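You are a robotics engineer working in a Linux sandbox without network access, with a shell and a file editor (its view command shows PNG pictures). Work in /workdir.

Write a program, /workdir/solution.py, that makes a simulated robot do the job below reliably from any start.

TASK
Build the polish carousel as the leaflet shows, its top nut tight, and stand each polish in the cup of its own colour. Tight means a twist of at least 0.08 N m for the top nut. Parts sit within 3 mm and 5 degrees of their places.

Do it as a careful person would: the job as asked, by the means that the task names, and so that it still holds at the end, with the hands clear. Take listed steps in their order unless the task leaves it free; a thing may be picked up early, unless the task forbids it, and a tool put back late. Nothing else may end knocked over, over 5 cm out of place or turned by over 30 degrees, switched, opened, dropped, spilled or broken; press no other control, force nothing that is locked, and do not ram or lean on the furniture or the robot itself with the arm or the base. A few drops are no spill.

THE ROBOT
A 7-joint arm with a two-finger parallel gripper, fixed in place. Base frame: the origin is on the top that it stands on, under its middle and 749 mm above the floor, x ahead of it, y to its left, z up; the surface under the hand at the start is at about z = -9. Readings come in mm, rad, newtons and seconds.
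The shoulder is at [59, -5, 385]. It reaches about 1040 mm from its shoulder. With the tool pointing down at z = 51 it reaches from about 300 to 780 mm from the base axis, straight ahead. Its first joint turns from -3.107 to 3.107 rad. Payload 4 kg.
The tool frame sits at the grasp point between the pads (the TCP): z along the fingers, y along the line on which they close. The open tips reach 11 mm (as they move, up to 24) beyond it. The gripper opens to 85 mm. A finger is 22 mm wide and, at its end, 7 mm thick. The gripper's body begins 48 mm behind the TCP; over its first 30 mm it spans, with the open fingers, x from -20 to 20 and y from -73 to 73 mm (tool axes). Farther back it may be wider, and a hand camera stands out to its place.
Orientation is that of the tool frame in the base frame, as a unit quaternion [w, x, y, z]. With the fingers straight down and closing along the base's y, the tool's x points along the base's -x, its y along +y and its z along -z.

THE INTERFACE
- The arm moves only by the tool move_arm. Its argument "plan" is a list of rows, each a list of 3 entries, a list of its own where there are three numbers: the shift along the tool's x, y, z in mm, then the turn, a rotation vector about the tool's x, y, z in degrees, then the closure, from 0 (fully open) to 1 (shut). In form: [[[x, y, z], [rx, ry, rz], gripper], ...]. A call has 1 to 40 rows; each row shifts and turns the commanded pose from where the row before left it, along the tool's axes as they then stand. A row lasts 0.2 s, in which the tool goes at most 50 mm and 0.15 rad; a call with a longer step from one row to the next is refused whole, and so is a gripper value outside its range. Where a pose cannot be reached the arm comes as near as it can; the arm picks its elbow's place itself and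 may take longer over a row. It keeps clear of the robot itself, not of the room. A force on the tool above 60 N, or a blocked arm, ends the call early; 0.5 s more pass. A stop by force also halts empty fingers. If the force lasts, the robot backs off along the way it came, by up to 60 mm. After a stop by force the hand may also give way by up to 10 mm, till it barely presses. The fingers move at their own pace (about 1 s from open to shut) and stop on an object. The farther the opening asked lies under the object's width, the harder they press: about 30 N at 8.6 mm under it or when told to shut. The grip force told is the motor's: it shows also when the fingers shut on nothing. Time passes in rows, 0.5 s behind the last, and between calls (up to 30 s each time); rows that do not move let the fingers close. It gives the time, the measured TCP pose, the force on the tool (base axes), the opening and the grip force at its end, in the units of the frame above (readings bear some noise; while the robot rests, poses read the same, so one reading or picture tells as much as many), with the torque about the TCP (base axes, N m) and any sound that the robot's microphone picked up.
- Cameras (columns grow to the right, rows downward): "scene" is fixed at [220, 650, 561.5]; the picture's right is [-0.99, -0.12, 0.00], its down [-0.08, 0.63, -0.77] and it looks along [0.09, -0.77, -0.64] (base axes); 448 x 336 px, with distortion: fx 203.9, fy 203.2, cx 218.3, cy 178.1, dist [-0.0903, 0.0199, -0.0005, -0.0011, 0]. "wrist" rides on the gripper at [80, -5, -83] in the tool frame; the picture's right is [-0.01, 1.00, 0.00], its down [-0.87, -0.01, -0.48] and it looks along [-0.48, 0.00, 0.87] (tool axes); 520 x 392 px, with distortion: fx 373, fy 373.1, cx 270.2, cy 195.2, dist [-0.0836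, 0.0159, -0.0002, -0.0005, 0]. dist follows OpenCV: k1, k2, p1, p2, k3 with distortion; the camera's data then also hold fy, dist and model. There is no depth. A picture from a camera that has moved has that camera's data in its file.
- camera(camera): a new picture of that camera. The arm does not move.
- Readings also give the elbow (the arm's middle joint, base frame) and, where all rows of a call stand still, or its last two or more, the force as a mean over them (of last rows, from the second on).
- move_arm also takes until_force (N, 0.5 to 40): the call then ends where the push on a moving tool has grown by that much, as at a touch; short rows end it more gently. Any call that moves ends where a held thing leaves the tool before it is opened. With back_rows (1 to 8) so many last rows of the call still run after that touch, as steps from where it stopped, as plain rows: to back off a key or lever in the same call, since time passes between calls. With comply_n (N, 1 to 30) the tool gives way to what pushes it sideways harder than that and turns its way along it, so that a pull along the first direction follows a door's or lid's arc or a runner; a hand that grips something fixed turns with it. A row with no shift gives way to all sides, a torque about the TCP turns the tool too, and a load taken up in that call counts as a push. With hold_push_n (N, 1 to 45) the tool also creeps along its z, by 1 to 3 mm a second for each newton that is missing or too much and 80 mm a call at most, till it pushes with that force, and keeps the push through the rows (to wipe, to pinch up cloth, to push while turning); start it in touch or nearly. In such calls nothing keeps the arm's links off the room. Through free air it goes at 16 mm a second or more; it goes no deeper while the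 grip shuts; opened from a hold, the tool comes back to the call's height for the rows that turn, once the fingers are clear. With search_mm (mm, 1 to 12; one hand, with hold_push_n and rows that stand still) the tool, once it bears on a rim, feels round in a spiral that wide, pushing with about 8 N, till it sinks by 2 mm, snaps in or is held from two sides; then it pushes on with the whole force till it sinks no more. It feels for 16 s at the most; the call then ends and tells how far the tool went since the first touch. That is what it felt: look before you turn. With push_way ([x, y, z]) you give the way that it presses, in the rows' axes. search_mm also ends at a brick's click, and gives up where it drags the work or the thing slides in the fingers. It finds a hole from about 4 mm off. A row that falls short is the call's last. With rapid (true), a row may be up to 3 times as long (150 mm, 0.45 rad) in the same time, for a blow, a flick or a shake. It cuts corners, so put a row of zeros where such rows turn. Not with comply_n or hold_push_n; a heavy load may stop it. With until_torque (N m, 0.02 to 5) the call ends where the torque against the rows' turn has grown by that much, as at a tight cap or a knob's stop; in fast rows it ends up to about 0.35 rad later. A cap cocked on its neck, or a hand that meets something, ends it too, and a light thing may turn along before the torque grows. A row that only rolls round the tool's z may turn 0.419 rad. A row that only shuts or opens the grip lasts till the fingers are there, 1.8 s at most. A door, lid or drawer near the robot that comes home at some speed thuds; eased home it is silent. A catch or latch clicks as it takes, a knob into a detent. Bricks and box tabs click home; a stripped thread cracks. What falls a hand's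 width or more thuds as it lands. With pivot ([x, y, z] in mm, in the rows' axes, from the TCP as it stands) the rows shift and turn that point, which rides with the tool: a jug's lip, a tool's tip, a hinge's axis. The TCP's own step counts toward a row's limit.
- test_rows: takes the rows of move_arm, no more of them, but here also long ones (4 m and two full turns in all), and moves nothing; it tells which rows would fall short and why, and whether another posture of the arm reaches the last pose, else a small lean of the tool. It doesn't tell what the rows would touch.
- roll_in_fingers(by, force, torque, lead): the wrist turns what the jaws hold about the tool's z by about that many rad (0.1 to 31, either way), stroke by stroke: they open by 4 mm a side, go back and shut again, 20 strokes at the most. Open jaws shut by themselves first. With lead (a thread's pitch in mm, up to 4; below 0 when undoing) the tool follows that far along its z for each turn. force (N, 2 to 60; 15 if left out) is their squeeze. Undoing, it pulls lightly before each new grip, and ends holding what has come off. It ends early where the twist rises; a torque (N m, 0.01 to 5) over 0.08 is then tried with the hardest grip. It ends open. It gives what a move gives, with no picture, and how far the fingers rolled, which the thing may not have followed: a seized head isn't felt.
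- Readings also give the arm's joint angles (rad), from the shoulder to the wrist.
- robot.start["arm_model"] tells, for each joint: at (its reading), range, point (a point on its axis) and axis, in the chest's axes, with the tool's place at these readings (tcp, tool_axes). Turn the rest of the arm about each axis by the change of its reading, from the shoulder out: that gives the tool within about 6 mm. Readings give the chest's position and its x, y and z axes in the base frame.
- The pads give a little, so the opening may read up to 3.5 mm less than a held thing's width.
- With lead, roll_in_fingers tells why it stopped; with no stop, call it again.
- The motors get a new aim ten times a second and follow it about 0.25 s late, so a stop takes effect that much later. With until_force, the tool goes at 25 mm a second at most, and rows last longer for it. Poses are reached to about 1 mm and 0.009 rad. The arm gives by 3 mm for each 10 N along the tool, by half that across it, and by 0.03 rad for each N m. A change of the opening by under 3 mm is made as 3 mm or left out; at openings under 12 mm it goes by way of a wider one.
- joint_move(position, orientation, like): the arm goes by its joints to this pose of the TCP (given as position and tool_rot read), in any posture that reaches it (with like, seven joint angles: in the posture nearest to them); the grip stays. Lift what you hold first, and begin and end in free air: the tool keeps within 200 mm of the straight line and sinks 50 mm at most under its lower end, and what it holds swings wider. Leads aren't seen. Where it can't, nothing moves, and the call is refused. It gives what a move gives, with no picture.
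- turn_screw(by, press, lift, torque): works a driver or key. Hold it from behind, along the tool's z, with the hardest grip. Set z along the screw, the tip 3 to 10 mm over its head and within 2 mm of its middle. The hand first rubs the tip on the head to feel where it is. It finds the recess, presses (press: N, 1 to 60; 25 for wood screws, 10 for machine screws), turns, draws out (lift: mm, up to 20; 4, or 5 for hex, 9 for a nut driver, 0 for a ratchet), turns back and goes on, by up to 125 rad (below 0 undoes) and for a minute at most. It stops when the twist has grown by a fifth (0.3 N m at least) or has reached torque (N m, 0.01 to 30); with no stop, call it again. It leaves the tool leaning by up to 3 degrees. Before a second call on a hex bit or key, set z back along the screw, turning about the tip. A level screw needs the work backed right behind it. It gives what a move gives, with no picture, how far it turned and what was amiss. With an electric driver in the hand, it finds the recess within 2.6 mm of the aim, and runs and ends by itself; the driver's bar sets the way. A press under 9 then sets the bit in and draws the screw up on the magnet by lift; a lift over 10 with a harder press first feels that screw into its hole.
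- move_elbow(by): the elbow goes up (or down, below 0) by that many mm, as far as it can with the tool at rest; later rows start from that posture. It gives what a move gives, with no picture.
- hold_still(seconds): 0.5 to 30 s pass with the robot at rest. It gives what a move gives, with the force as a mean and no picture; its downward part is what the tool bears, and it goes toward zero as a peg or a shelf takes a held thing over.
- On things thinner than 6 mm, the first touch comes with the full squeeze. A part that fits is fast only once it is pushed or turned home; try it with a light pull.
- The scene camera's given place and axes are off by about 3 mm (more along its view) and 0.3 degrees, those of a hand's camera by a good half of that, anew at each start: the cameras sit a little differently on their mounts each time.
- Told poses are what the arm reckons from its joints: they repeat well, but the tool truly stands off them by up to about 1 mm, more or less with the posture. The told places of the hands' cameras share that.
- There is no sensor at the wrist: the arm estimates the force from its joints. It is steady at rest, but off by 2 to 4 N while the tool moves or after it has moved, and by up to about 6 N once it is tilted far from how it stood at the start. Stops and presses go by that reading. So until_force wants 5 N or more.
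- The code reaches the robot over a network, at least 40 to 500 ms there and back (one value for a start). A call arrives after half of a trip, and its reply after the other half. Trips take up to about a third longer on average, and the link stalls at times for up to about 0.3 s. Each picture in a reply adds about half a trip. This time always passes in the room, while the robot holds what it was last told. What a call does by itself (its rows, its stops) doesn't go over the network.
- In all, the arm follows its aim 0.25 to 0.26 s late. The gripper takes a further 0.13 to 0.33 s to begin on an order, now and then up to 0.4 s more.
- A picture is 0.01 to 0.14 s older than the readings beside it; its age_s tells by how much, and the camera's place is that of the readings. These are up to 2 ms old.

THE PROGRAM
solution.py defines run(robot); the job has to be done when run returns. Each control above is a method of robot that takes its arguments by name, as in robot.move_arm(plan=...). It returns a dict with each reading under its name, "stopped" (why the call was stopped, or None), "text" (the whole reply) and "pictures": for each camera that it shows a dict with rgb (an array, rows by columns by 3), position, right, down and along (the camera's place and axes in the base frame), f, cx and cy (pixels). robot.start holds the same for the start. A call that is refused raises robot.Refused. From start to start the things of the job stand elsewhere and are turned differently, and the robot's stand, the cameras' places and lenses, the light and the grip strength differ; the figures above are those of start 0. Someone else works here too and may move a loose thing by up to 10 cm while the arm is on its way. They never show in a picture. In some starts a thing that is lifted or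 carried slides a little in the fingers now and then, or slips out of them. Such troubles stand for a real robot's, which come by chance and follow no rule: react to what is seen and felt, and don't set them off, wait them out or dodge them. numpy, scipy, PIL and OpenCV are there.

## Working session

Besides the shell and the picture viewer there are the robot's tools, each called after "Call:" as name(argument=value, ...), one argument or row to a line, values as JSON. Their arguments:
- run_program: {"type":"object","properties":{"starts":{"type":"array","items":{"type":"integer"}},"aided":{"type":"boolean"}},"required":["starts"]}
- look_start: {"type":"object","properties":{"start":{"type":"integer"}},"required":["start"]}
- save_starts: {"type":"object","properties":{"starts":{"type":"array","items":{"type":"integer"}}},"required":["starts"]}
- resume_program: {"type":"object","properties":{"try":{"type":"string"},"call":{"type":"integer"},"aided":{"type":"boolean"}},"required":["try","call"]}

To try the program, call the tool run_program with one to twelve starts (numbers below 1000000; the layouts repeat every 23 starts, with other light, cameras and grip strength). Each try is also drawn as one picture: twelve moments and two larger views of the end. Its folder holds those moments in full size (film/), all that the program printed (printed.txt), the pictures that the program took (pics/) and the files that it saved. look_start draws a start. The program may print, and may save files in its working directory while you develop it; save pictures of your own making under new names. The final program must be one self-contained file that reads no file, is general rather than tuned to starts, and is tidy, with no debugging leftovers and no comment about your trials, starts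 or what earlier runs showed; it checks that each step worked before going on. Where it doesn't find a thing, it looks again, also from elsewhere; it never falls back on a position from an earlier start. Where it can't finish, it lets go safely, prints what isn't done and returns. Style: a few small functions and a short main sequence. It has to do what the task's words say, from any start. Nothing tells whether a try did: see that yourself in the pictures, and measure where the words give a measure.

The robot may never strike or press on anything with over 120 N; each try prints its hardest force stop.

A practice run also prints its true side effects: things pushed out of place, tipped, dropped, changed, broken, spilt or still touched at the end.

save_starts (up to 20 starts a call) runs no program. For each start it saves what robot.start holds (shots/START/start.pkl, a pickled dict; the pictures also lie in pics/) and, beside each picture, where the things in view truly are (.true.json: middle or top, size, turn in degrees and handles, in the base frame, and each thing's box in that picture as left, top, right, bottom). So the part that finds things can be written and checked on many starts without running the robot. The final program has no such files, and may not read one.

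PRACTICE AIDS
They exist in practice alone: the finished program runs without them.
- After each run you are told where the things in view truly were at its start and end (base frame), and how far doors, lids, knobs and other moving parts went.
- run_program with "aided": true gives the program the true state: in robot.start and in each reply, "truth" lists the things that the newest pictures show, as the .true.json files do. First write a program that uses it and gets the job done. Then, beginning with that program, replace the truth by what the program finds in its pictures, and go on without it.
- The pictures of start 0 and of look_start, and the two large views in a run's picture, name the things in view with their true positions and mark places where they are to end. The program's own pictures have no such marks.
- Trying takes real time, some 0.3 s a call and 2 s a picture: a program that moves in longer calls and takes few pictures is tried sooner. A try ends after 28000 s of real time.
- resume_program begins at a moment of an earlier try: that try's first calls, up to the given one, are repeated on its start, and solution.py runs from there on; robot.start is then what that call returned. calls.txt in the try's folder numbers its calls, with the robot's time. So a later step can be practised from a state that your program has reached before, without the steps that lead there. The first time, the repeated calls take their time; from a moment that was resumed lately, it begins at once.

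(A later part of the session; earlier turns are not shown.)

```bash
cd /workdir; cat src/30_arm.py src/40_bench.py
```

```text
class Trouble(Exception):
    """A step did not work."""


def wrapped(angle):
    return (angle + np.pi) % (2 * np.pi) - np.pi


def bearing_of(vector):
    return np.arctan2(vector[1], vector[0])


def tool_axes(yaw, lean=0.):
    """The tool pointing down with its camera toward yaw, the fingers leaning that way by lean."""
    return turned(yaw * UP) @ np.diag([1., -1., -1.]) @ turned([0, lean, 0])


def tip_reach(opening):
    """How far the finger tips reach beyond the TCP; they swing on links of 57 mm."""
    return np.sqrt(57.15 ** 2 - (opening / 2 - 4.9) ** 2) - 33


def finger_blocks(opening):
    """Each finger as a chain of cross-sections (four corners each) in the tool frame, from the tip back."""
    inner, tip = opening / 2, tip_reach(opening)
    sections = [(11, inner, inner + 7, tip), (11, inner, inner + 11, tip - 22), (13, inner, inner + 17, tip - 38),
                (19, inner, inner + 31, tip - 48), (20, 15, 73, -55)]
    return [np.array([[[sx * x, sign * y, z] for sx in (-1, 1) for y in (y0, y1)] for x, y0, y1, z in sections])
            for sign in (-1, 1)]


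def hand_spheres(opening):
    """The hand as spheres (x, y, z, radius) in the tool frame: fingers, body, wrist and both cameras."""
    share = np.linspace(0, 1, 4)
    corners = np.array([[a * b, a * (1 - b), (1 - a) * b, (1 - a) * (1 - b)] for a in share for b in share[::3]])
    skin = [corners @ (a + s * (b - a)) for finger in finger_blocks(opening) for a, b in zip(finger, finger[1:])
            for s in share]
    palm = [(x, y, z, 0) for x in (-20, 0, 20) for y in range(-30, 31, 10) for z in (-48, -63, -78)]
    back = [(0, 0, -115, 42), (0, 0, -170, 50), (0, 0, -240, 50), (0, 0, -310, 65),
            (84, 0, -93, 30), (55, 0, -125, 22), (55, -25, -170, 28), (55, 25, -170, 28)]
    return np.vstack([np.pad(np.vstack(skin), ((0, 0), (0, 1))), palm, back])


class Arm:
    """Moves the tool and takes pictures. place and axes are as read; aim is what the arm was last told."""

    def __init__(self, robot):
        self.robot, self.closure = robot, 0.
        self.camera_error = np.zeros(6)
        model = robot.start['arm_model']
        joints = np.array(model['point'] + [model['tcp']]) + robot.start['chest position']
        self.shoulder = np.append(joints[0, :2], joints[1, 2])
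        self.links = np.linalg.norm(np.diff(joints[1::2], axis=0), axis=1)
        self.read(robot.start)
        camera = View(robot.start['pictures']['wrist'])
        self.eye, self.gaze = (camera.place - self.place) @ self.axes, unit(camera.axes @ [0, -.1, 1]) @ self.axes

    def read(self, reply, aim=None):
        self.reply, self.place, self.opening = reply, np.array(reply['position']), reply['opening']
        self.axes = Rotation.from_quat(np.roll(reply['tool_rot'], -1)).as_matrix()
        if aim is None or reply['stopped'] or np.linalg.norm(aim[0] - self.place) > 30:
            aim = self.place, self.axes
        self.aim = aim
        return reply

    def posture(self, place, axes):
        """Joint angles for a pose, with the elbow upright."""
        upper, fore, hand = self.links
        wrist = place - hand * axes[:, 2] - self.shoulder
        bend = np.arccos(np.clip((wrist @ wrist - upper ** 2 - fore ** 2) / (2 * upper * fore), -1, 1))
        lift = np.arccos(unit(wrist)[2]) - np.arctan2(fore * np.sin(bend), upper + fore * np.cos(bend))
        local = (turned(bearing_of(wrist) * UP) @ turned([0, lift + bend, 0])).T @ axes * [-1, -1, 1]
        twist = np.arctan(local[1, 2] / (local[0, 2] + 1e-9))
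        nod = np.arctan2(local[:, 2] @ heading(twist), local[2, 2])
        roll = bearing_of((turned(twist * UP) @ turned([0, nod, 0])).T @ local[:, 0])
        return np.array([bearing_of(wrist), lift, 0, bend, -twist, nod, -roll])

    def strain(self, place, axes):
        """How awkward a pose is: under 1 is easy, 10 or more is out of reach."""
        _, _, _, bend, twist, nod, roll = abs(self.posture(place, axes))
        if not .35 < bend < 2.5 or nod > 1.9 or roll > 2.85:
            return 20.
        return (4 * max(.8 - bend, bend - 2.3, 0) + 2 * max(roll - 2.4, 0) + .1 * roll
                + 3 * max(.5 - nod, 0) * np.sin(twist))

    def move(self, place, axes=None, step=45., **stops):
        """Goes straight to a pose; tells why it was stopped, if it was."""
        start, start_axes = self.aim
        axes = start_axes if axes is None else axes
        turn = Rotation.from_matrix(start_axes.T @ axes).as_rotvec()
        count = int(max(np.linalg.norm(place - start) / step, np.linalg.norm(turn) / .14)) + 1
        poses = [(start + (place - start) * i / count, start_axes @ turned(turn * i / count)) for i in range(count + 1)]
        rows = [[((place - start) @ now / count).tolist(), np.degrees(turn / count).tolist(), self.closure]
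                for _, now in poses[:-1]]
        for first in range(0, count, 40):
            reply = self.read(self.robot.move_arm(plan=rows[first:first + 40], **stops), poses[min(first + 40, count)])
            if reply['stopped']:
                return reply['stopped']
        return None

    def go(self, place, axes=None, **options):
        """Goes straight to a pose through what should be free air."""
        if self.move(place, axes, **options):
            raise Trouble(f'the arm stopped on its way: {self.reply["stopped"]}')

    def swing(self, place, axes):
        """Goes through free air to a pose, in the posture with the elbow upright."""
        orientation = np.roll(Rotation.from_matrix(axes).as_quat(), 1)
        self.read(self.robot.joint_move(position=place.tolist(), orientation=orientation.tolist(),
                                        like=self.posture(place, axes).tolist()))
        if self.reply['stopped']:
            raise Trouble(f'the arm stopped on its way: {self.reply["stopped"]}')

    def press(self, force, **options):
        """Pushes straight down with a force."""
        rows = [[[0, 0, 0], [0, 0, 0], self.closure]] * 5
        self.read(self.robot.move_arm(plan=rows, hold_push_n=force, push_way=(-UP @ self.axes).tolist(), **options))

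    def grip(self, opening):
        self.closure = float(np.clip(1 - opening / 85, 0, 1))
        self.read(self.robot.move_arm(plan=[[[0, 0, 0], [0, 0, 0], self.closure]]), self.aim)

    def look(self):
        """A picture of the wrist camera, with the fingers masked out."""
        view = View(self.robot.camera(camera='wrist')['pictures']['wrist'])
        view.place = view.place + self.axes @ self.camera_error[:3]
        view.axes = turned(self.axes @ self.camera_error[3:]) @ view.axes
        view.tool = self.axes
        for finger in finger_blocks(self.opening):
            for block in zip(finger, finger[1:]):
                hull = view.hull(self.place + np.array(block) @ self.axes.T)
                cv2.fillConvexPoly(view.free, hull, 0)
                cv2.polylines(view.free, [hull], True, 0, 9)
        return view


class Bench:
    """The board with what is known to be on it, and the arm's ways among those things."""

    def __init__(self, arm, middle, axes):
        self.arm, self.middle, self.axes = arm, middle, axes
        self.front = bearing_of(-axes[:, 1])
        self.loose, self.built, self.held = {}, {}, None

    def cylinders(self, skip=()):
        """Radius and middle of the top of upright cylinders that hold the things."""
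        return [(radius, thing.foot + top * thing.axes[:, 2] + radius * np.linalg.norm(thing.axes[:2, 2]) * UP)
                for name, thing in {**self.loose, **self.built}.items() if name not in skip
                for radius, top in thing.shape.bulk]

    def effort(self, place, axes, spheres, cylinders):
        """How awkward and how tight a pose is: 10 or more will not do."""
        strain = self.arm.strain(place, axes) + self.arm.strain(self.above(place), axes)
        if strain >= 10:
            return strain
        centres = place + spheres[:, :3] @ axes.T
        _, back, height = ((centres - self.middle) @ self.axes).T
        gaps = [np.maximum((195 + .58 * height - back) * .86, height - 270)]
        gaps += [np.maximum(np.hypot(*(centres - top).T[:2]) - radius, centres[:, 2] - top[2])
                 for radius, top in cylinders]
        gap = (np.min(gaps, 0) - spheres[:, 3]).min()
        return strain + 10 * (max(12 - gap, 0) / 12) ** 2

    def efforts(self, poses, opening, skip=()):
        spheres, cylinders = hand_spheres(opening), self.cylinders(skip)
        return np.array([self.effort(*pose, spheres, cylinders) for pose in poses])

    def above(self, place):
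        """Over a place, at a height where the hand and what it holds clear everything."""
        highest = max([top[2] for _, top in self.cylinders()] + [self.middle[2] + FOOT.height])
        hanging = 30 if self.held is None else np.linalg.norm(self.held.foot)
        return np.append(place[:2], max(place[2], highest + hanging + 30))

    def rise(self):
        place = self.above(self.arm.aim[0])
        if place[2] > self.arm.place[2] + 5:
            self.arm.go(place)

    def travel(self, place, axes):
        self.rise()
        self.arm.swing(self.above(place), axes)
        self.arm.go(place, axes)

    def look_at(self, target, distance, yaw=None, lean=0.):
        """A picture of a place from about that distance and side."""
        yaw = self.front if yaw is None else yaw
        changes = [(turn, tilt) for turn in wrapped(YAWS[::3]) for tilt in np.radians([-10, 0, 10, 20, 30, 40])]
        all_axes = [tool_axes(yaw + turn, tilt) for turn, tilt in changes]
        poses = [(target - axes @ (self.arm.eye + distance * self.arm.gaze), axes) for axes in all_axes]
        efforts = self.efforts(poses, self.arm.opening)
        if efforts.min() >= 10:
            raise Trouble('there is no way to look at the place')
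        choice = np.argmin(efforts + 100 * (efforts >= 10) + abs(np.array(changes) - [0, lean]) @ [1, 4])
        self.travel(*poses[choice])
        return self.arm.look()

    def free_places(self, shape, places):
        """Those of the places where a shape has room beside the things that are known."""
        places = places.reshape(-1, 3)
        for radius, top in self.cylinders():
            places = places[np.hypot(*(places - top).T[:2]) > radius + shape.radius - 4]
        return places


def find_bench(arm):
    """Finds the board, and the foot on it; a touch on the post gives their height."""
    middle, axes, score = find_board([View(arm.robot.start['pictures']['scene'])])
    bench = Bench(arm, middle, axes)
    arm.go(np.append(arm.place[:2], 330))
    arm.go(middle + 330 * UP)
    view = bench.look_at(middle, 340)
    foot = refit([view], search([view], FOOT, grid(middle + 7 * UP, 130, 2))[0], UPRIGHT).foot
    arm.grip(0)
    tip = foot + (FOOT.height + tip_reach(0)) * UP
    bench.travel(tip + 12 * UP, tool_axes(bearing_of(foot - arm.shoulder)))
    if not arm.move(tip - 10 * UP, step=.8, until_force=7):
        raise Trouble('the post is not where it seemed')
    height = arm.place[2] - tip_reach(0) - FOOT.height
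    bench.rise()
    arm.grip(85)
    bench.middle = np.append(middle[:2], height)
    bench.built[FOOT.name] = Thing(FOOT, np.append(foot[:2], height), np.eye(3))
    return bench


def calibrate(bench):
    """Learns how the wrist camera truly sits, from views all round the large tier."""
    side = bench.middle - 240 * bench.axes[:, 0]
    views = [bench.look_at(side, 400)]
    tier = search(views, LARGE, grid(side, 160, 2.5))[0]
    bench.loose[LARGE.name] = tier
    outward = bearing_of(tier.foot - bench.arm.shoulder)
    for turn, distance, lean in ((-2, 230, 0), (0, 230, .45), (2, 230, 0)):
        views.append(bench.look_at(tier.foot, distance, outward + turn, lean))
    bench.arm.camera_error = camera_error(views, tier)


def survey(bench):
    """Finds all things that are not built in yet."""
    spots = ((-290, -20), (-150, -20), (0, 0), (180, -70), (180, 50), (300, 50), (300, -70))
    views = [bench.look_at(bench.middle + bench.axes @ [x, y, 0], 350) for x, y in spots]
    bench.built[FOOT.name] = refit(views, bench.built[FOOT.name])
    places = grid(bench.middle, BOARD_HALF, 2.5, bench.axes)
    bench.loose = {}
    for shape in (LARGE, SMALL, BEARING, SLEEVE, NUT):
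        if shape.name not in bench.built:
            bench.loose[shape.name] = search(views, shape, bench.free_places(shape, places))[0]
    names = [name for name in POLISHES if name not in bench.built]
    bottles = []
    for bottle in search(views, BOTTLE, bench.free_places(BOTTLE, places), 2 * len(names) + 4):
        if len(bottles) < len(names) and all(np.linalg.norm(bottle.foot - other.foot) > 23 for other in bottles):
            bottles.append(bottle)
    gaps = colour_gaps([polish_colour(views, bottle, bottles) for bottle in bottles], names, .5)
    bench.loose.update((names[j], bottles[i]) for i, j in zip(*linear_sum_assignment(gaps)))
```

```bash
cd /workdir; cat src/50_steps.py src/60_main.py; cat mk.sh tr.sh; cat dev/hooks.py dev/wrap.py dev/show.py dev/ed.py; ls runs
```

```text
def tier_of(name):
    return SMALL if name in SMALL.cups else LARGE


def seat_of(bench, name):
    """Where the foot of a thing is to end, and the height where its way there begins."""
    if name in POLISHES:
        cup = bench.built[tier_of(name).name].cup_feet()[tier_of(name).cups.index(name)]
        return cup + PLATE * UP, cup[2] + CUP.height
    foot = bench.built[FOOT.name].foot
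    below = STACK[:[shape.name for shape in STACK].index(name)]
    return foot + (FOOT.bulk[0][1] + sum(shape.height for shape in below)) * UP, foot[2] + FOOT.height


def grasp_offset(shape, lean):
    """Where a thing's foot lies in the tool frame when it is taken with that lean."""
    width, tips = shape.grip
    slant = np.sin(lean)
    crossing = np.array([-14 * slant, 0, tip_reach(width)])
    return crossing - (tips + (11 - 14 * abs(slant)) * abs(slant)) * tool_axes(0., lean)[2]


def choose_grasp(bench, name):
    """The tool's axes and the foot's place in the tool frame that suit best for both taking and placing."""
    thing, options = bench.loose[name], []
    opening = thing.shape.grip[0] + SPARE
    for rank, lean in enumerate(np.radians(thing.shape.leans)):
        offset, all_axes = grasp_offset(thing.shape, lean), [tool_axes(yaw, lean) for yaw in YAWS]
        taking = bench.efforts([(thing.foot - axes @ offset, axes) for axes in all_axes], opening, [name])
        placing = bench.efforts([(seat_of(bench, name)[0] - axes @ offset, axes) for axes in all_axes], opening,
                                [name] if name in POLISHES else [name, *bench.built])
        if thing.shape.cups:
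            placing = np.roll(placing, round((bearing_of(thing.axes[:, 0]) - bench.front) / YAWS[1]))
        else:
            placing[:] = placing.min()
        options += [(a + b + .4 * rank, axes, offset) for a, b, axes in zip(taking, placing, all_axes) if max(a, b) < 10]
    if not options:
        raise Trouble('there is no room to take it')
    return min(options, key=lambda option: option[0])[1:]


def seen_again(bench, name):
    """Takes a close look at a loose thing and notes where it stands."""
    thing = refit([bench.arm.look()], bench.loose[name])
    if thing.score < .3:
        raise Trouble('it is not where it was')
    bench.loose[name] = thing
    return thing


def take(bench, name):
    arm = bench.arm
    width = bench.loose[name].shape.grip[0]
    axes, offset = choose_grasp(bench, name)
    arm.grip(width + SPARE)
    bench.travel(bench.loose[name].foot - axes @ offset + 55 * UP, axes)
    place = seen_again(bench, name).foot - axes @ offset
    arm.go(place + 35 * UP, axes)
    arm.go(place, axes, step=5, until_force=8)
    thing = seen_again(bench, name)
    arm.grip(width - 10)
    if abs(arm.opening - width + 1.5) > 4:
        raise Trouble('the fingers did not get it')
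    bench.held = thing.into(arm.place, arm.axes)
    del bench.loose[name]


def push_home(bench, top):
    """Pushes the tight bearing down the post with the finger tips, one on each side of it.

    Flat tips start it square; for the last stretch the hand leans, so that the post passes the palm.
    """
    arm, post = bench.arm, bench.built[FOOT.name].foot
    seated = seat_of(bench, LARGE.name)[0][2]
    arm.go(arm.aim[0] + 15 * UP)
    for lean, corner, goal in ((0, 0, seated + 38), (.55, -11, seated)):
        axes = tool_axes(bearing_of(post - arm.shoulder), lean)
        tips = axes @ [corner, 0, tip_reach(18)]
        arm.go(np.append(post[:2], top + 5) - tips, axes)
        arm.grip(18)
        for _ in range(5 if lean else 1):
            stopped = arm.move(arm.aim[0] - (max(arm.place[2] + tips[2] - goal, 0) + 2.5) * UP, step=3)
            last, top = top, arm.place[2] + tips[2]
            print('SEAT push', round(top - seated, 1), arm.reply['wrist_force'])
            if stopped or top < goal or last - top < 1:
                break
        arm.go(np.append(arm.aim[0][:2], arm.place[2] + 6), step=6)
    if top > seated + 1.5:
        raise Trouble('it did not go home')


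def put(bench, name):
    arm, held = bench.arm, bench.held
    opening = held.shape.grip[0] + SPARE
    seat, mouth = seat_of(bench, name)
    all_axes = [turned((bench.front + yaw) * UP) @ held.axes.T for yaw in YAWS]
    efforts = bench.efforts([(seat - axes @ held.foot, axes) for axes in all_axes], opening,
                            [] if name in POLISHES else bench.built)
    axes = all_axes[0 if held.shape.cups else efforts.argmin()]
    bench.travel(np.append(seat[:2], mouth + 25) - axes @ held.foot, axes)
    view = arm.look()
    seen = fit([view], held.out_of(arm.place, arm.axes))
    fit([view], seen, GRIPPED, arm.axes)
    held = seen.into(arm.place, arm.axes)
    base = tier_of(name).name if name in POLISHES else FOOT.name
    if name in POLISHES or name == BEARING.name:
        over = [seen] + [thing for thing in bench.built.values() if thing.foot[2] > bench.built[base].foot[2]]
        bench.built[base] = refit([view.behind(over)], bench.built[base])
    seat, mouth = seat_of(bench, name)
    arm.go(np.append(seat[:2], mouth + 4) - axes @ held.foot, axes, step=8)
    for _ in range(3):
        arm.move(np.append(arm.aim[0][:2], (seat - axes @ held.foot)[2] - 4), axes, step=3, until_force=8)
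        now = held.out_of(arm.place, arm.axes)
        print('SEAT', name, (now.foot - seat).round(1), 'h', round(now.foot[2] - bench.middle[2], 1))
        if now.foot[2] < (mouth - 2.5 if held.shape in (BEARING, NUT) else seat[2] + 2):
            break
        arm.press(10, search_mm=3)
    else:
        raise Trouble('it did not go home')
    arm.go(np.append(arm.aim[0][:2], arm.place[2]))
    if name == NUT.name:
        for _ in range(6):
            if arm.read(arm.robot.roll_in_fingers(by=25, force=20, torque=.16, lead=1.25))['stopped']:
                break
    arm.grip(opening)
    bench.held, bench.built[name] = None, Thing(held.shape, seat, turned(bearing_of(now.axes[:, 0]) * UP))
    if name == BEARING.name:
        push_home(bench, now.foot[2] + BEARING.height)
    arm.go(arm.aim[0] + 55 * UP, step=15)
    view = arm.look()
    refit([view], bench.built[name], UPRIGHT)
    if name == BEARING.name:
        bench.built[base] = refit([bench.look_at(seat, 270, lean=.45)], bench.built[base])


def run(robot):
    bench = find_bench(Arm(robot))
    calibrate(bench)
    survey(bench)
    for name in [shape.name for shape in STACK] + list(POLISHES):
        try:
            take(bench, name)
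            put(bench, name)
        except Trouble:
            bench.arm.look()
            robot.camera(camera='scene')
            bench.held = None
            bench.arm.grip(50)
            survey(bench)
            take(bench, name)
            put(bench, name)
    bench.rise()
cd /workdir; cat src/*.py dev/hooks.py dev/wrap.py "$@" > solution.py; (cd tmp; python -c "exec(open('../solution.py').read())")
# usage: tr.sh run from-pattern lines
sed -n "/== $2/,\$p" /workdir/runs/$1*/trace.txt | grep -v ' pic ' | grep -v 'joint_move.*  $' | grep -v "'plan': [0-9]*} .*w=[0-9.]*  $" | sed "s/move_arm //; s/'//g; s/, /,/g" | cut -c1-330 | head -$3


import pickle as _pk, time as _tm
_LOG=[]
class _Spy:
    def __init__(s,r): s.r=r; s.start=r.start; s.n=0; s.truth={}; s.note(r.start)
    def note(s,o):
        for t in o.get('truth',[]) or []:
            p=s.truth.get(t['name']);s.truth[t['name']]=t
            if p and (np.abs(np.array(p['centre'])-t['centre']).max()>2 or abs(p.get('tilt',0)-t.get('tilt',0))>2): print('      TRUE',t['name'].split(' display')[0],t['centre'],'d',round(np.linalg.norm(np.array(p['centre'])-t['centre'])),'tilt',t.get('tilt',0))
    def __getattr__(s,name):
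        f=getattr(s.r,name)
        if name=='Refused': return f
        def g(**k):
            try: o=f(**k)
            except s.r.Refused as e:
                print('  REFUSED',name,k if 'plan' not in k else '',e); raise
            s.n+=1
            if name=='camera':
                s.note(o); o2=dict(o); o2['n']=s.n; o2['last']=s.__dict__.get('last',s.start); o2['tag']=globals().get('_TAG'); _LOG.append(o2); print(f'  #{s.n} pic {len(_LOG)-1}',k['camera'])
            else:
                s.__dict__['last']={a:b for a,b in o.items() if a!='truth'}; s.__dict__['_has']=1
                std=('stopped','text','clock','position','tool_rot','wrist_force','mean force','moment','opening','gripper_force','joint angles','elbow',"joints allow a turn about the tool's z of",'chest position','chest axes','truth','pictures')
                ex={a:b for a,b in o.items() if a not in std and not a.startswith('stopped in')}
                kk={a:(len(b) if a=='plan' else np.round(b,2).tolist()) for a,b in k.items() if a not in('orientation','position')}
                print(f'  #{s.n} {name} {kk} t={o.get("clock")} p={o.get("position")} F={o.get("wrist_force")} Mz={o.get("moment",[0,0,0])[2]} w={o.get("opening")}',(o['stopped'] or '').replace("; the commanded pose now lies on the row's line, as far along as the tool got",'').replace('the force on the tool changed by as much as was asked','TOUCH'),ex or '')
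            return o
        return g
    def __hasattr__(s,n): return n in s.__dict__
def _dump(spy,extra=None):
    for o in _LOG:
        for p in o['pictures'].values(): p['rgb']=cv2.imencode('.png',p['rgb'])[1]
    _pk.dump(dict(log=_LOG,truth=spy.truth,extra=extra),open('log.pkl','wb'))
import builtins as _bi
_OUT=open('trace.txt','w')
def print(*a,**k):
    _bi.print(*a,file=_OUT,flush=True)
import traceback as _tb
_fit,_refit=fit,refit;_IN=[0];_ST={}
_al={'bearing':'bronze bearing','sleeve':'spacer sleeve'}
def _tn(n): return _al.get(n,n+' display polish' if n in PAINT else n)
def _show(k,views,a,b,fr):
    arm=_ST['arm'];d=b.foot-a.foot
    print(f'    {k} {a.shape.name} {"G" if fr==GRIPPED else "U" if fr==UPRIGHT else "S"} s={b.score:.2f} at={b.foot.round(1).tolist()} dtool={(d@arm.axes).round(1).tolist()} rot={np.degrees(Rotation.from_matrix(b.axes@a.axes.T).as_rotvec()@arm.axes).round(1).tolist()} local={((b.foot-arm.place)@arm.axes).round(1).tolist()}')
def _quiet(f):
    def g(*a,**k):
        _IN[0]+=1
        try: return f(*a,**k)
        finally: _IN[0]-=1
    return g
def fit(views,thing,freedom=STANDING,*a,**k):
    r=_fit(views,thing,freedom,*a,**k)
    if not _IN[0]: _show('fit',views,thing,r,freedom); _LOG[-1].setdefault('fits',[]).append((r.shape.name,r.foot,r.axes,r.score))
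    return r
def refit(views,thing,freedom=STANDING,*a,**k):
    r=_quiet(_refit)(views,thing,freedom,*a,**k)
    if not _IN[0]: _show('refit',views,thing,r,freedom); _LOG[-1].setdefault('fits',[]).append((r.shape.name,r.foot,r.axes,r.score))
    return r
search=_quiet(search)
def _step(f):
    def g(bench,*a,**k):
        global _TAG
        old=globals().get('_TAG');_TAG=' '.join([f.__name__]+[x for x in a if isinstance(x,str)]);print('==',_TAG);_ST['bench']=bench
        try: return f(bench,*a,**k)
        except Trouble as e:
            print('TROUBLE',e)
            if not getattr(e,'told',0): _bi.print(f'#{_ST["spy"].n} {_TAG}: {str(e)[:90]}');e.told=1
            raise
        finally: _TAG=old
    return g
for _n in ('calibrate','survey','take','put','tighten','stand_up','inspect','set_down'):
    if _n in globals(): globals()[_n]=_step(globals()[_n])
_Arm=Arm
def Arm(r):
    _ST['arm']=_Arm(r);return _ST['arm']
_run=run
def run(robot):
    spy=_ST['spy']=_Spy(robot)
    try: _run(spy)
    except Trouble: pass
    except Exception: _bi.print(_tb.format_exc()[-300:]);print(_tb.format_exc())
    finally:
        b=_ST.get('bench')
        _dump(spy,b and dict(err=b.arm.camera_error,mid=b.middle,B=b.axes,things={n:(t.foot,t.axes,t.score) for n,t in {**b.loose,**b.built}.items()}))
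import sys;sys.path.insert(0,'/workdir/dev')
from core import *
L=logs(sys.argv[1]);ix=[int(a) for a in sys.argv[4:]];sc=float(sys.argv[3])
SH={s.name:s for s in STACK+(FOOT,BOTTLE,CUP)}
ims=[]
for i in ix:
    o=L['log'][i];v=mkview(o,L['extra']['err']);v.free[:]=1
    im=draw(v,[Thing(SH[n],f,a) for n,f,a,_ in o.get('fits',[]) if n in SH],sc);cv2.putText(im,f"{i} {o['tag']}",(5,15),0,.5,(0,255,255));ims.append(im)
mont(ims,'/workdir/tmp/a.png',int(sys.argv[2]),1)
def sub(f,*pairs):
    s=open(f).read()
    for a,b in zip(pairs[::2],pairs[1::2]):
        assert a in s,(f,a)
        s=s.replace(a,b)
    open(f,'w').write(s)
002_start1
004_start22
005_start22
006_start13
006_start2
007_start0
007_start16
007_start19
007_start21
007_start5
007_start7
008_start101
008_start103
008_start104
009_start104
010_start104
011_start104
012_start104
013_start104
014_start105
014_start106
014_start107
014_start108
014_start109
014_start110
015_start105
015_start106
015_start107
015_start108
015_start109
015_start110
016_start110
017_start107
018_start105
018_start106
018_start107
018_start108
018_start109
018_start110
```

```bash
cd /workdir; grep -n 'TRUE\|== \|TROUBLE' runs/018_start110/trace.txt | head -60; sh tr.sh 018_start110 'take white' 30
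```

```text
13:== calibrate
33:== survey
57:== take bearing
68:== put bearing
72:      TRUE bronze bearing [486.0, 162.0, 161.0] d 369 tilt 0
96:      TRUE bronze bearing [487.0, 162.0, 27.0] d 134 tilt 0
104:== take large tier
116:== put large tier
120:      TRUE large tier [485.0, 162.0, 168.0] d 308 tilt 0
130:      TRUE large tier [485.0, 162.0, 45.0] d 123 tilt 0
133:== take sleeve
145:== put sleeve
149:      TRUE spacer sleeve [486.0, 162.0, 173.0] d 320 tilt 0
159:      TRUE spacer sleeve [486.0, 161.0, 75.0] d 98 tilt 0
162:== take small tier
174:== put small tier
189:== take top nut
200:== put top nut
218:== take white
229:== put white
233:      TRUE white [509.0, 196.0, 166.0] d 308 tilt 1
244:      TRUE white [509.0, 195.0, 131.0] d 35 tilt 3
247:== take gold
259:== put gold
263:      TRUE gold [462.0, 195.0, 168.0] d 182 tilt 0
274:      TRUE gold [462.0, 195.0, 131.0] d 37 tilt 3
277:== take brown
289:== put brown
293:      TRUE brown [448.0, 148.0, 168.0] d 228 tilt 0
304:      TRUE brown [447.0, 149.0, 132.0] d 36 tilt 3
307:== take black
319:== put black
323:      TRUE black [485.0, 122.0, 168.0] d 250 tilt 0
334:      TRUE white [508.0, 195.0, 132.0] d 1 tilt 0
335:      TRUE black [487.0, 122.0, 132.0] d 36 tilt 0
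336:      TRUE brown [448.0, 148.0, 132.0] d 1 tilt 0
337:      TRUE gold [462.0, 194.0, 132.0] d 2 tilt 0
340:== take grey
352:== put grey
356:      TRUE grey [524.0, 151.0, 168.0] d 388 tilt 1
367:      TRUE grey [524.0, 151.0, 132.0] d 36 tilt 0
370:== take red
382:== put red
386:      TRUE red [534.0, 221.0, 107.0] d 266 tilt 0
397:      TRUE red [540.0, 214.0, 72.0] d 36 tilt 0
400:== take pink
412:== put pink
416:      TRUE pink [488.0, 239.0, 107.0] d 239 tilt 1
427:      TRUE pink [487.0, 239.0, 72.0] d 35 tilt 0
430:== take purple
442:== put purple
446:      TRUE purple [432.0, 217.0, 108.0] d 146 tilt 1
457:      TRUE purple [432.0, 217.0, 72.0] d 36 tilt 0
458:      TRUE white [12509.0, 3370.0, -60720.0] d 62106 tilt 44
459:      TRUE grey [525.0, 153.0, 132.0] d 3 tilt 0
460:      TRUE black [490.0, 122.0, 132.0] d 3 tilt 0
463:== take blue
475:== put blue
479:      TRUE blue [406.0, 162.0, 107.0] d 244 tilt 0
490:      TRUE blue [408.0, 163.0, 72.0] d 35 tilt 0
== take white
    refit polish S s=0.57 at=[325.2,408.9,7.0] dtool=[0.3,-0.8,0.0] rot=[-0.0,0.0,0.0] local=[0.1,-0.3,121.7]
  #164 {plan: 8,until_force: 8} t=493.8 p=[324.2,409.2,72.6] F=[2.8,0.9,-2.3] Mz=0.1 w=30.0  
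    refit polish S s=0.50 at=[325.4,408.8,7.0] dtool=[-0.2,0.1,-0.0] rot=[0.0,-0.0,-0.1] local=[-1.1,1.1,65.6]
== put white
      TRUE white [509.0,196.0,166.0] d 308 tilt 1
    fit polish S s=0.43 at=[509.5,195.4,131.5] dtool=[-0.2,-0.3,-0.0] rot=[0.0,-0.0,0.2] local=[-1.2,0.7,65.8]
    fit polish G s=0.49 at=[508.9,195.1,129.9] dtool=[-0.6,-0.0,1.6] rot=[-0.3,0.0,-0.0] local=[-1.8,0.7,67.4]
    refit small tier S s=0.53 at=[486.6,161.5,92.0] dtool=[-0.3,0.4,0.0] rot=[-0.0,0.0,-0.1] local=[-36.5,20.9,105.5]
  #172 {plan: 7,until_force: 8} t=507.2 p=[511.8,195.8,161.2] F=[1.3,1.5,4.4] Mz=0.0 w=16.0  
SEAT white [ 1.1  0.4 -1.1] h 88.4
      TRUE white [509.0,195.0,131.0] d 35 tilt 3
    refit polish U s=0.38 at=[508.9,195.4,91.0] dtool=[-0.4,-1.8,5.5] rot=[-0.0,-0.0,0.0] local=[-0.6,-0.6,124.7]
== take gold
    refit polish S s=0.67 at=[333.5,216.8,7.0] dtool=[-0.1,-0.3,0.0] rot=[0.0,-0.0,-0.1] local=[0.7,0.8,121.3]
  #183 {plan: 8,until_force: 8} t=523.6 p=[333.3,215.9,72.9] F=[3.1,-0.2,-1.9] Mz=0.09 w=29.6  
    refit polish S s=0.54 at=[333.4,217.2,7.0] dtool=[0.3,-0.1,0.0] rot=[0.0,0.0,-0.0] local=[1.3,0.2,65.9]
== put gold
      TRUE gold [462.0,195.0,168.0] d 182 tilt 0
    fit polish S s=0.48 at=[462.7,194.5,132.8] dtool=[-0.8,-0.6,-0.0] rot=[-0.0,0.0,0.1] local=[0.3,-0.4,66.3]
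    fit polish G s=0.56 at=[462.2,194.8,131.4] dtool=[-0.6,-0.1,1.4] rot=[-0.2,0.3,-0.0] local=[-0.2,-0.5,67.7]
    refit small tier S s=0.40 at=[486.1,161.2,92.0] dtool=[-0.3,0.5,-0.0] rot=[0.0,-0.0,-0.0] local=[36.8,17.2,107.3]
  #191 {plan: 7,until_force: 8} t=540.1 p=[462.1,193.1,162.0] F=[1.5,0.0,2.6] Mz=0.19 w=15.6  
SEAT gold [ 0.5 -0.4 -0.8] h 88.7
      TRUE gold [462.0,195.0,131.0] d 37 tilt 3
    refit polish U s=0.37 at=[462.5,196.7,95.1] dtool=[-1.6,-2.8,1.4] rot=[-0.0,0.0,0.1] local=[-1.2,-3.3,122.8]
== take brown
    refit polish S s=0.58 at=[347.0,309.5,7.0] dtool=[-0.1,-0.1,0.0] rot=[0.0,0.0,0.0] local=[0.8,0.3,120.7]
  #202 {plan: 8,until_force: 8} t=558.6 p=[347.5,309.8,73.6] F=[1.1,-0.2,-0.4] Mz=0.08 w=30.4  
    refit polish S s=0.51 at=[346.8,309.6,7.0] dtool=[0.0,-0.2,0.0] rot=[-0.0,-0.0,-0.0] local=[-0.1,-0.6,66.6]
```

```bash
cd /workdir; sh tr.sh 018_start105 'take bearing' 50; echo; sh tr.sh 018_start106 'take bearing' 12
```

```text
== take bearing
    refit bearing S s=0.49 at=[599.8,9.7,9.0] dtool=[-0.1,0.2,0.0] rot=[0.0,-0.0,0.0] local=[-0.3,-0.0,78.5]
  #54 {plan: 8,until_force: 8} t=103.9 p=[599.6,9.5,31.8] F=[0.6,-0.2,0.6] Mz=0.28 w=56.3  
    refit bearing S s=0.53 at=[600.1,9.0,9.0] dtool=[0.3,0.7,0.0] rot=[0.0,-0.0,0.0] local=[0.6,0.5,22.8]
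== put bearing
      TRUE bronze bearing [473.0,326.0,163.0] d 372 tilt 0
    fit bearing S s=0.60 at=[474.1,325.7,158.2] dtool=[-0.6,0.7,0.0] rot=[0.0,-0.0,0.1] local=[-0.1,1.1,22.9]
    fit bearing G s=0.75 at=[474.0,325.6,157.9] dtool=[-0.1,0.0,0.2] rot=[-0.0,0.9,0.0] local=[-0.2,1.1,23.2]
    refit foot S s=0.70 at=[474.0,327.0,9.0] dtool=[0.1,-0.4,-0.0] rot=[0.0,-0.0,0.0] local=[1.0,-0.2,172.1]
  #62 {plan: 39,until_force: 8} t=114.0 p=[473.6,328.0,141.8] F=[-0.4,-0.2,0.5] Mz=0.04 w=42.0 stopped in row 9: TOUCH 
SEAT bearing [ 0.2  0.1 93.9] h 109.9
SEAT push 44.2 [-2.6,-2.8,17.0]
SEAT push 26.1 [-6.4,-2.6,46.6]
  #73 {plan: 10} t=132.9 p=[478.5,330.9,86.7] F=[1.1,-2.1,4.4] Mz=0.06 w=17.9 stopped in row 4: the force on the tool passed its limit at 62 N (the readings are from after the stop); the commanded pose is now the measured one {stops so far: 1,the hardest at 62 N}
SEAT push 26.5 [1.1,-2.1,4.4]
  #74 {plan: 2} t=134.3 p=[478.0,332.0,90.9] F=[-0.3,-0.5,0.8] Mz=0.1 w=18.8  {stops so far: 1,the hardest at 62 N}
TROUBLE it did not go home
      TRUE bronze bearing [473.0,327.0,58.0] d 105 tilt 10
  #77 {plan: 1} t=135.9 p=[478.0,332.0,90.9] F=[-0.3,-0.5,0.8] Mz=0.09 w=50.1  {stops so far: 1,the hardest at 62 N}
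== survey
  #78 {plan: 3} t=137.3 p=[478.2,332.0,192.1] F=[0.6,-0.3,-0.5] Mz=0.13 w=50.1  {stops so far: 1,the hardest at 62 N}
  #79 joint_move {like: [0.06,0.63,0.0,1.51,-0.0,1.0,-0.01]} t=141.7 p=[571.7,30.1,245.7] F=[0.9,0.0,-1.7] Mz=0.04 w=50.1  {stops so far: 1,the hardest at 62 N}
  #80 {plan: 1} t=142.4 p=[571.5,30.6,245.8] F=[1.2,0.4,-1.5] Mz=-0.01 w=50.1  {stops so far: 1,the hardest at 62 N}
  #82 joint_move {like: [0.33,0.67,0.0,1.43,-0.0,1.04,-0.27]} t=144.2 p=[564.7,170.2,245.5] F=[-0.3,-1.6,-0.1] Mz=0.05 w=50.1  {stops so far: 1,the hardest at 62 N}
  #83 {plan: 1} t=144.9 p=[564.6,170.1,245.5] F=[-0.3,-1.6,0.0] Mz=0.08 w=50.1  {stops so far: 1,the hardest at 62 N}
  #85 joint_move {like: [0.59,0.76,0.0,1.26,-0.0,1.13,-0.54]} t=146.8 p=[536.5,319.5,245.4] F=[-1.1,0.0,-0.7] Mz=0.03 w=50.1  {stops so far: 1,the hardest at 62 N}
  #86 {plan: 1} t=147.6 p=[537.2,318.4,245.6] F=[-1.1,-0.1,-0.5] Mz=0.03 w=50.1  {stops so far: 1,the hardest at 62 N}
  #88 joint_move {like: [0.83,0.99,0.0,0.77,0.09,1.23,-0.54]} t=149.7 p=[555.8,504.2,252.0] F=[1.1,-0.7,0.1] Mz=-0.01 w=50.1  {stops so far: 1,the hardest at 62 N}
  #89 {plan: 1} t=150.5 p=[555.7,504.2,252.0] F=[1.2,-1.2,-0.1] Mz=0.2 w=50.1  {stops so far: 1,the hardest at 62 N}
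  #91 joint_move {like: [0.87,0.95,0.0,0.86,-0.0,1.33,-0.82]} t=152.2 p=[477.0,495.8,246.3] F=[0.7,0.6,-0.4] Mz=0.14 w=50.1  {stops so far: 1,the hardest at 62 N}
  #92 {plan: 1} t=153.0 p=[477.1,495.5,244.7] F=[1.0,0.9,-0.4] Mz=0.09 w=50.1  {stops so far: 1,the hardest at 62 N}
  #94 joint_move {like: [1.22,0.95,0.0,0.9,0.35,1.17,-1.29]} t=155.4 p=[386.5,611.5,250.1] F=[1.0,-0.4,0.3] Mz=-0.01 w=50.1  {stops so far: 1,the hardest at 62 N}
  #95 {plan: 1} t=156.2 p=[386.5,611.6,251.7] F=[0.8,-0.1,0.3] Mz=-0.02 w=50.1  {stops so far: 1,the hardest at 62 N}
  #97 joint_move {like: [0.98,0.99,0.0,0.81,0.16,1.02,-0.47]} t=159.4 p=[514.1,604.3,250.5] F=[0.1,0.2,0.5] Mz=0.05 w=50.1  {stops so far: 1,the hardest at 62 N}
  #98 {plan: 1} t=160.2 p=[513.3,605.5,251.0] F=[0.6,0.0,0.4] Mz=0.11 w=50.1  {stops so far: 1,the hardest at 62 N}
    refit foot S s=0.49 at=[474.2,326.9,9.0] dtool=[0.1,0.2,0.0] rot=[0.0,0.0,-0.0] local=[-257.2,211.8,163.5]
== take bearing
Traceback (most recent call last):
  File "solution.py",line 732,in run
    put(bench,name)
    ~~~^^^^^^^^^^^^^
  File "solution.py",line 805,in g
    try: return f(bench,*a,**k)
                ~^^^^^^^^^^^^^^
  File "solution.py",line 717,in put
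    push_home(bench,now.foot[2] + BEARING.height)
    ~~~~~~~~~^^^^^^^^^^^^^^^^^^^^^^^^^^^^^^^^^^^^^
  File "solution.py",line 678,in push_home
    raise Trouble(it did not go home)
<run_path>.Trouble: it did not go home

== take bearing
      TRUE bronze bearing [782.0,-92.0,8.0] d 30 tilt 0
    refit bearing S s=0.08 at=[799.9,-72.1,3.4] dtool=[-3.3,0.9,-1.2] rot=[0.0,-0.0,-0.0] local=[-27.3,1.1,75.7]
TROUBLE it is not where it was
== survey
    refit foot S s=0.50 at=[510.4,102.3,3.4] dtool=[0.1,-0.0,0.0] rot=[0.0,0.0,-0.0] local=[-136.7,285.1,235.5]
== take bearing
    refit bearing S s=0.54 at=[782.7,-92.4,3.4] dtool=[1.1,0.2,0.2] rot=[0.0,0.0,-0.0] local=[-11.6,-0.8,78.8]
  #82 {plan: 8,until_force: 8} t=145.7 p=[781.2,-92.7,27.7] F=[0.1,0.5,1.5] Mz=-0.06 w=56.2  
    refit bearing S s=0.56 at=[782.7,-92.4,3.4] dtool=[-0.1,0.0,-0.0] rot=[-0.0,0.0,0.0] local=[-3.0,-0.8,24.2]
== put bearing
      TRUE bronze bearing [510.0,101.0,157.0] d 365 tilt 0
```

```bash
cd /workdir; sed -n 340,462p runs/018_start110/trace.txt | sed "s/move_arm //; s/'//g; s/, /,/g" | cut -c1-190 | grep -v 'fit polish'
```

```text
== take grey
  #234 {plan: 1} t=609.4 p=[487.6,121.4,219.2] F=[1.4,1.2,-1.6] Mz=-0.03 w=29.6  
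  #235 {plan: 1} t=610.5 p=[488.1,121.4,228.2] F=[0.5,-0.3,-1.5] Mz=-0.01 w=29.6  
  #236 joint_move {like: [1.05,0.53,0.0,1.8,-0.14,0.95,-0.62]} t=613.7 p=[225.8,364.0,227.2] F=[0.4,0.0,-2.4] Mz=0.08 w=29.6  
  #237 {plan: 3} t=615.9 p=[227.3,364.5,131.5] F=[2.0,0.3,0.0] Mz=-0.04 w=29.6  
  #238 pic 49 wrist
  #239 {plan: 1} t=617.5 p=[227.5,364.2,110.9] F=[0.7,1.2,0.3] Mz=0.01 w=29.6  
  #240 {plan: 8,until_force: 8} t=619.9 p=[227.7,364.3,76.0] F=[0.2,2.0,-0.7] Mz=0.23 w=29.6  
  #241 pic 50 wrist
  #242 {plan: 1} t=622.0 p=[227.8,364.3,76.3] F=[0.3,2.0,-0.7] Mz=0.23 w=15.2  
== put grey
  #243 {plan: 5} t=624.6 p=[227.2,363.5,266.3] F=[1.5,-0.5,-2.1] Mz=0.05 w=15.2  
  #244 joint_move {like: [0.25,0.66,0.0,1.4,-0.1,1.23,-0.55]} t=627.7 p=[528.2,149.9,266.0] F=[1.7,0.8,-1.5] Mz=0.04 w=15.2  
  #245 {plan: 2} t=628.9 p=[528.2,150.1,202.4] F=[2.0,1.5,-1.5] Mz=0.12 w=15.2  
      TRUE grey [524.0,151.0,168.0] d 388 tilt 1
  #246 pic 51 wrist
    refit small tier S s=0.50 at=[486.7,162.2,92.0] dtool=[0.1,-0.1,-0.0] rot=[0.1,-0.0,0.3] local=[-23.5,2.4,116.2]
  #247 {plan: 3} t=631.8 p=[527.5,150.2,181.6] F=[0.2,0.2,0.3] Mz=0.24 w=15.2  
  #248 {plan: 7,until_force: 8} t=634.1 p=[528.4,150.1,165.8] F=[0.1,-0.8,2.4] Mz=0.21 w=15.2  
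SEAT grey [-0.2 -0.4  0. ] h 89.5
  #249 {plan: 1} t=635.1 p=[528.3,149.9,166.3] F=[0.7,-0.5,-1.7] Mz=0.1 w=15.2  
  #250 {plan: 1} t=636.6 p=[528.4,150.0,166.3] F=[0.7,-0.4,-1.6] Mz=0.1 w=30.0  
  #251 {plan: 4} t=638.4 p=[528.1,150.3,222.3] F=[1.8,0.9,-1.5] Mz=-0.07 w=30.4  
      TRUE grey [524.0,151.0,132.0] d 36 tilt 0
  #252 pic 52 wrist
== take red
  #253 {plan: 1} t=640.7 p=[527.9,150.3,221.9] F=[1.7,0.9,-1.5] Mz=-0.06 w=30.4  
  #254 {plan: 1} t=641.7 p=[528.7,150.3,228.4] F=[0.6,0.8,-2.1] Mz=-0.02 w=30.4  
  #255 joint_move {like: [0.65,0.23,0.0,2.3,-0.0,0.61,-0.04]} t=644.9 p=[281.6,167.4,227.6] F=[1.1,0.6,-2.4] Mz=0.06 w=30.0  
  #256 {plan: 3} t=646.3 p=[282.4,167.5,128.4] F=[0.1,0.2,-1.3] Mz=0.07 w=30.0  
  #257 pic 53 wrist
  #258 {plan: 1} t=647.9 p=[283.3,168.1,109.3] F=[0.5,0.4,-1.7] Mz=0.08 w=30.0  
  #259 {plan: 8,until_force: 8} t=650.4 p=[283.4,167.8,73.7] F=[0.8,1.5,-1.5] Mz=0.11 w=30.0  
  #260 pic 54 wrist
  #261 {plan: 1} t=652.3 p=[283.5,168.0,73.7] F=[0.7,1.6,-1.4] Mz=0.08 w=16.0  
== put red
  #262 {plan: 5} t=654.3 p=[282.8,167.0,264.1] F=[1.3,1.3,-1.3] Mz=-0.07 w=16.0  
  #263 joint_move {like: [0.44,0.63,0.0,1.44,-0.0,1.07,0.45]} t=657.4 p=[537.4,222.5,264.8] F=[0.0,1.5,-0.9] Mz=0.0 w=15.6  
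  #264 {plan: 3} t=658.8 p=[535.7,221.8,138.7] F=[0.9,0.1,-0.7] Mz=-0.01 w=15.6  
      TRUE red [534.0,221.0,107.0] d 266 tilt 0
  #265 pic 55 wrist
    refit large tier S s=0.57 at=[485.4,161.8,32.0] dtool=[-1.1,-0.9,-0.0] rot=[-0.0,0.0,6.9] local=[-78.8,-1.1,106.4]
  #266 {plan: 3} t=661.0 p=[541.8,214.5,117.1] F=[1.6,2.1,-0.9] Mz=0.03 w=15.6  
  #267 {plan: 7,until_force: 8} t=663.2 p=[542.3,215.7,101.7] F=[0.5,0.5,2.7] Mz=0.02 w=15.6  
SEAT red [-0.2  0.8 -1.5] h 28.0
  #268 {plan: 1} t=664.3 p=[542.6,215.4,102.8] F=[1.3,0.1,1.5] Mz=0.03 w=15.6  
  #269 {plan: 1} t=665.9 p=[541.9,215.0,101.9] F=[2.8,0.5,-2.3] Mz=0.13 w=30.4  
  #270 {plan: 4} t=667.5 p=[541.7,215.3,156.4] F=[1.2,0.8,-1.8] Mz=-0.01 w=30.4  
      TRUE red [540.0,214.0,72.0] d 36 tilt 0
  #271 pic 56 wrist
== take pink
  #272 {plan: 1} t=669.7 p=[541.7,215.4,156.4] F=[1.4,0.9,-1.8] Mz=-0.02 w=30.4  
  #273 {plan: 2} t=671.7 p=[542.0,215.4,226.4] F=[1.1,2.1,-1.2] Mz=0.13 w=30.4  
  #274 joint_move {like: [0.87,0.29,0.0,2.21,-0.0,0.64,0.18]} t=674.5 p=[258.1,235.0,226.9] F=[3.4,-0.2,-1.5] Mz=-0.06 w=30.4  
  #275 {plan: 3} t=676.8 p=[259.3,234.3,130.3] F=[1.4,0.8,-0.1] Mz=0.1 w=30.4  
  #276 pic 57 wrist
  #277 {plan: 1} t=678.3 p=[258.6,233.6,109.8] F=[2.2,-0.6,0.9] Mz=-0.01 w=30.4  
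  #278 {plan: 8,until_force: 8} t=680.8 p=[258.9,233.3,75.2] F=[0.5,0.0,0.4] Mz=0.01 w=30.4  
  #279 pic 58 wrist
  #280 {plan: 1} t=683.3 p=[259.0,233.4,75.1] F=[0.6,0.0,0.4] Mz=0.01 w=16.0  
== put pink
  #281 {plan: 5} t=685.3 p=[258.5,233.7,266.3] F=[-1.0,0.5,-1.7] Mz=-0.02 w=16.0  
  #282 joint_move {like: [0.51,0.56,0.0,1.57,0.01,1.01,0.99]} t=688.7 p=[489.3,238.1,265.6] F=[1.1,1.2,-0.7] Mz=-0.08 w=16.0  
  #283 {plan: 3} t=690.1 p=[488.8,239.3,140.3] F=[0.7,0.9,-0.9] Mz=0.07 w=16.0  
      TRUE pink [488.0,239.0,107.0] d 239 tilt 1
  #284 pic 59 wrist
    refit large tier S s=0.59 at=[485.4,161.7,32.0] dtool=[-0.1,0.0,0.0] rot=[-0.0,0.0,-0.2] local=[-77.4,1.3,108.6]
  #285 {plan: 3} t=692.4 p=[488.5,238.9,119.4] F=[1.1,0.4,-2.3] Mz=-0.01 w=16.0  
  #286 {plan: 7,until_force: 8} t=694.6 p=[488.6,238.6,103.7] F=[0.2,0.7,2.8] Mz=0.05 w=16.0  
SEAT pink [ 0.4 -0.  -0.9] h 28.6
  #287 {plan: 1} t=695.6 p=[487.6,238.6,104.4] F=[3.3,0.0,0.5] Mz=0.03 w=16.0  
  #288 {plan: 1} t=697.1 p=[487.6,238.6,104.4] F=[3.0,0.0,-0.4] Mz=0.02 w=29.6  
  #289 {plan: 4} t=698.8 p=[487.8,238.4,159.3] F=[1.7,-0.2,-3.7] Mz=-0.05 w=29.6  
      TRUE pink [487.0,239.0,72.0] d 35 tilt 0
  #290 pic 60 wrist
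== take purple
  #291 {plan: 1} t=701.0 p=[487.9,238.5,158.9] F=[1.7,-0.1,-3.8] Mz=-0.05 w=29.6  
  #292 {plan: 2} t=703.0 p=[487.6,239.1,227.3] F=[0.5,1.7,-2.6] Mz=0.02 w=29.6  
  #293 joint_move {like: [0.76,0.64,0.0,1.57,-0.0,0.94,0.02]} t=706.8 p=[424.0,347.3,226.8] F=[1.1,0.9,-1.6] Mz=0.09 w=29.6  
  #294 {plan: 3} t=709.0 p=[423.4,347.9,130.0] F=[1.1,0.6,0.1] Mz=0.1 w=29.6  
  #295 pic 61 wrist
  #296 {plan: 1} t=710.5 p=[423.9,348.3,109.7] F=[1.4,1.3,-0.7] Mz=0.07 w=29.6  
  #297 {plan: 8,until_force: 8} t=713.0 p=[423.9,348.4,74.7] F=[0.5,1.8,-0.6] Mz=0.16 w=29.6  
  #298 pic 62 wrist
  #299 {plan: 1} t=715.1 p=[423.8,348.3,74.7] F=[0.3,1.9,-0.5] Mz=0.16 w=15.6  
== put purple
  #300 {plan: 5} t=717.8 p=[423.5,347.1,264.4] F=[0.0,-1.1,-3.3] Mz=0.04 w=15.6  
  #301 joint_move {like: [0.53,0.45,0.0,1.77,-0.0,0.93,1.84]} t=724.1 p=[432.1,217.6,264.4] F=[-0.5,-1.2,-1.6] Mz=-0.07 w=15.6  
  #302 {plan: 3} t=726.2 p=[432.1,217.5,140.5] F=[1.8,-0.3,-2.9] Mz=0.08 w=15.6  
      TRUE purple [432.0,217.0,108.0] d 146 tilt 1
  #303 pic 63 wrist
    refit large tier S s=0.60 at=[485.8,160.9,32.0] dtool=[-0.8,-0.3,0.0] rot=[0.0,-0.0,-0.3] local=[-78.0,-1.8,108.5]
  #304 {plan: 3} t=728.5 p=[430.9,216.7,118.7] F=[1.2,1.0,-1.8] Mz=0.14 w=15.6  
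  #305 {plan: 7,until_force: 8} t=730.7 p=[431.8,216.7,102.8] F=[1.9,-0.8,3.0] Mz=0.11 w=15.6  
SEAT purple [ 0.1 -0.3 -1.4] h 28.1
  #306 {plan: 1} t=731.8 p=[431.2,216.8,103.8] F=[1.7,0.1,-1.4] Mz=0.05 w=15.6  
  #307 {plan: 1} t=733.2 p=[431.1,216.7,103.6] F=[1.3,0.1,-1.7] Mz=0.01 w=30.4  {heard: crash,thud}
  #308 {plan: 4} t=734.9 p=[431.3,216.7,159.3] F=[0.7,0.6,-2.0] Mz=-0.02 w=30.4  
      TRUE purple [432.0,217.0,72.0] d 36 tilt 0
      TRUE white [12509.0,3370.0,-60720.0] d 62106 tilt 44
      TRUE grey [525.0,153.0,132.0] d 3 tilt 0
      TRUE black [490.0,122.0,132.0] d 3 tilt 0
  #309 pic 64 wrist
```

```bash
cd /workdir; python dev/show.py runs/018_start110 2 1.3 56 60 63 64; grep -h heard runs/01[4-8]*/trace.txt | cut -c1-250; sed -n 300,312p runs/018_start110/calls.txt | cut -c1-300; ls runs/018_start110 runs/018_start110/film; cat runs/018_start110/printed.txt
```

```text
  #307 move_arm {'plan': 1} t=733.2 p=[431.1, 216.7, 103.6] F=[1.3, 0.1, -1.7] Mz=0.01 w=30.4  {'heard': 'crash, thud'}
300 717.8 s move_arm
301 724.1 s joint_move
302 726.2 s move_arm
303 726.6 s camera
304 728.5 s move_arm
305 730.7 s move_arm
306 731.8 s move_arm
307 733.2 s move_arm
308 734.9 s move_arm
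309 735.2 s camera
310 737.1 s move_arm
311 738.4 s move_arm
312 744.6 s joint_move
runs/018_start110:
calls.txt
film
film.png
log.pkl
pics
printed.txt
solution.py
trace.txt

runs/018_start110/film:
00_0s.png
01_30s.png
02_66s.png
03_88s.png
04_127s.png
05_164s.png
06_223s.png
07_278s.png
08_498s.png
09_616s.png
10_763s.png
11_892s.png
```

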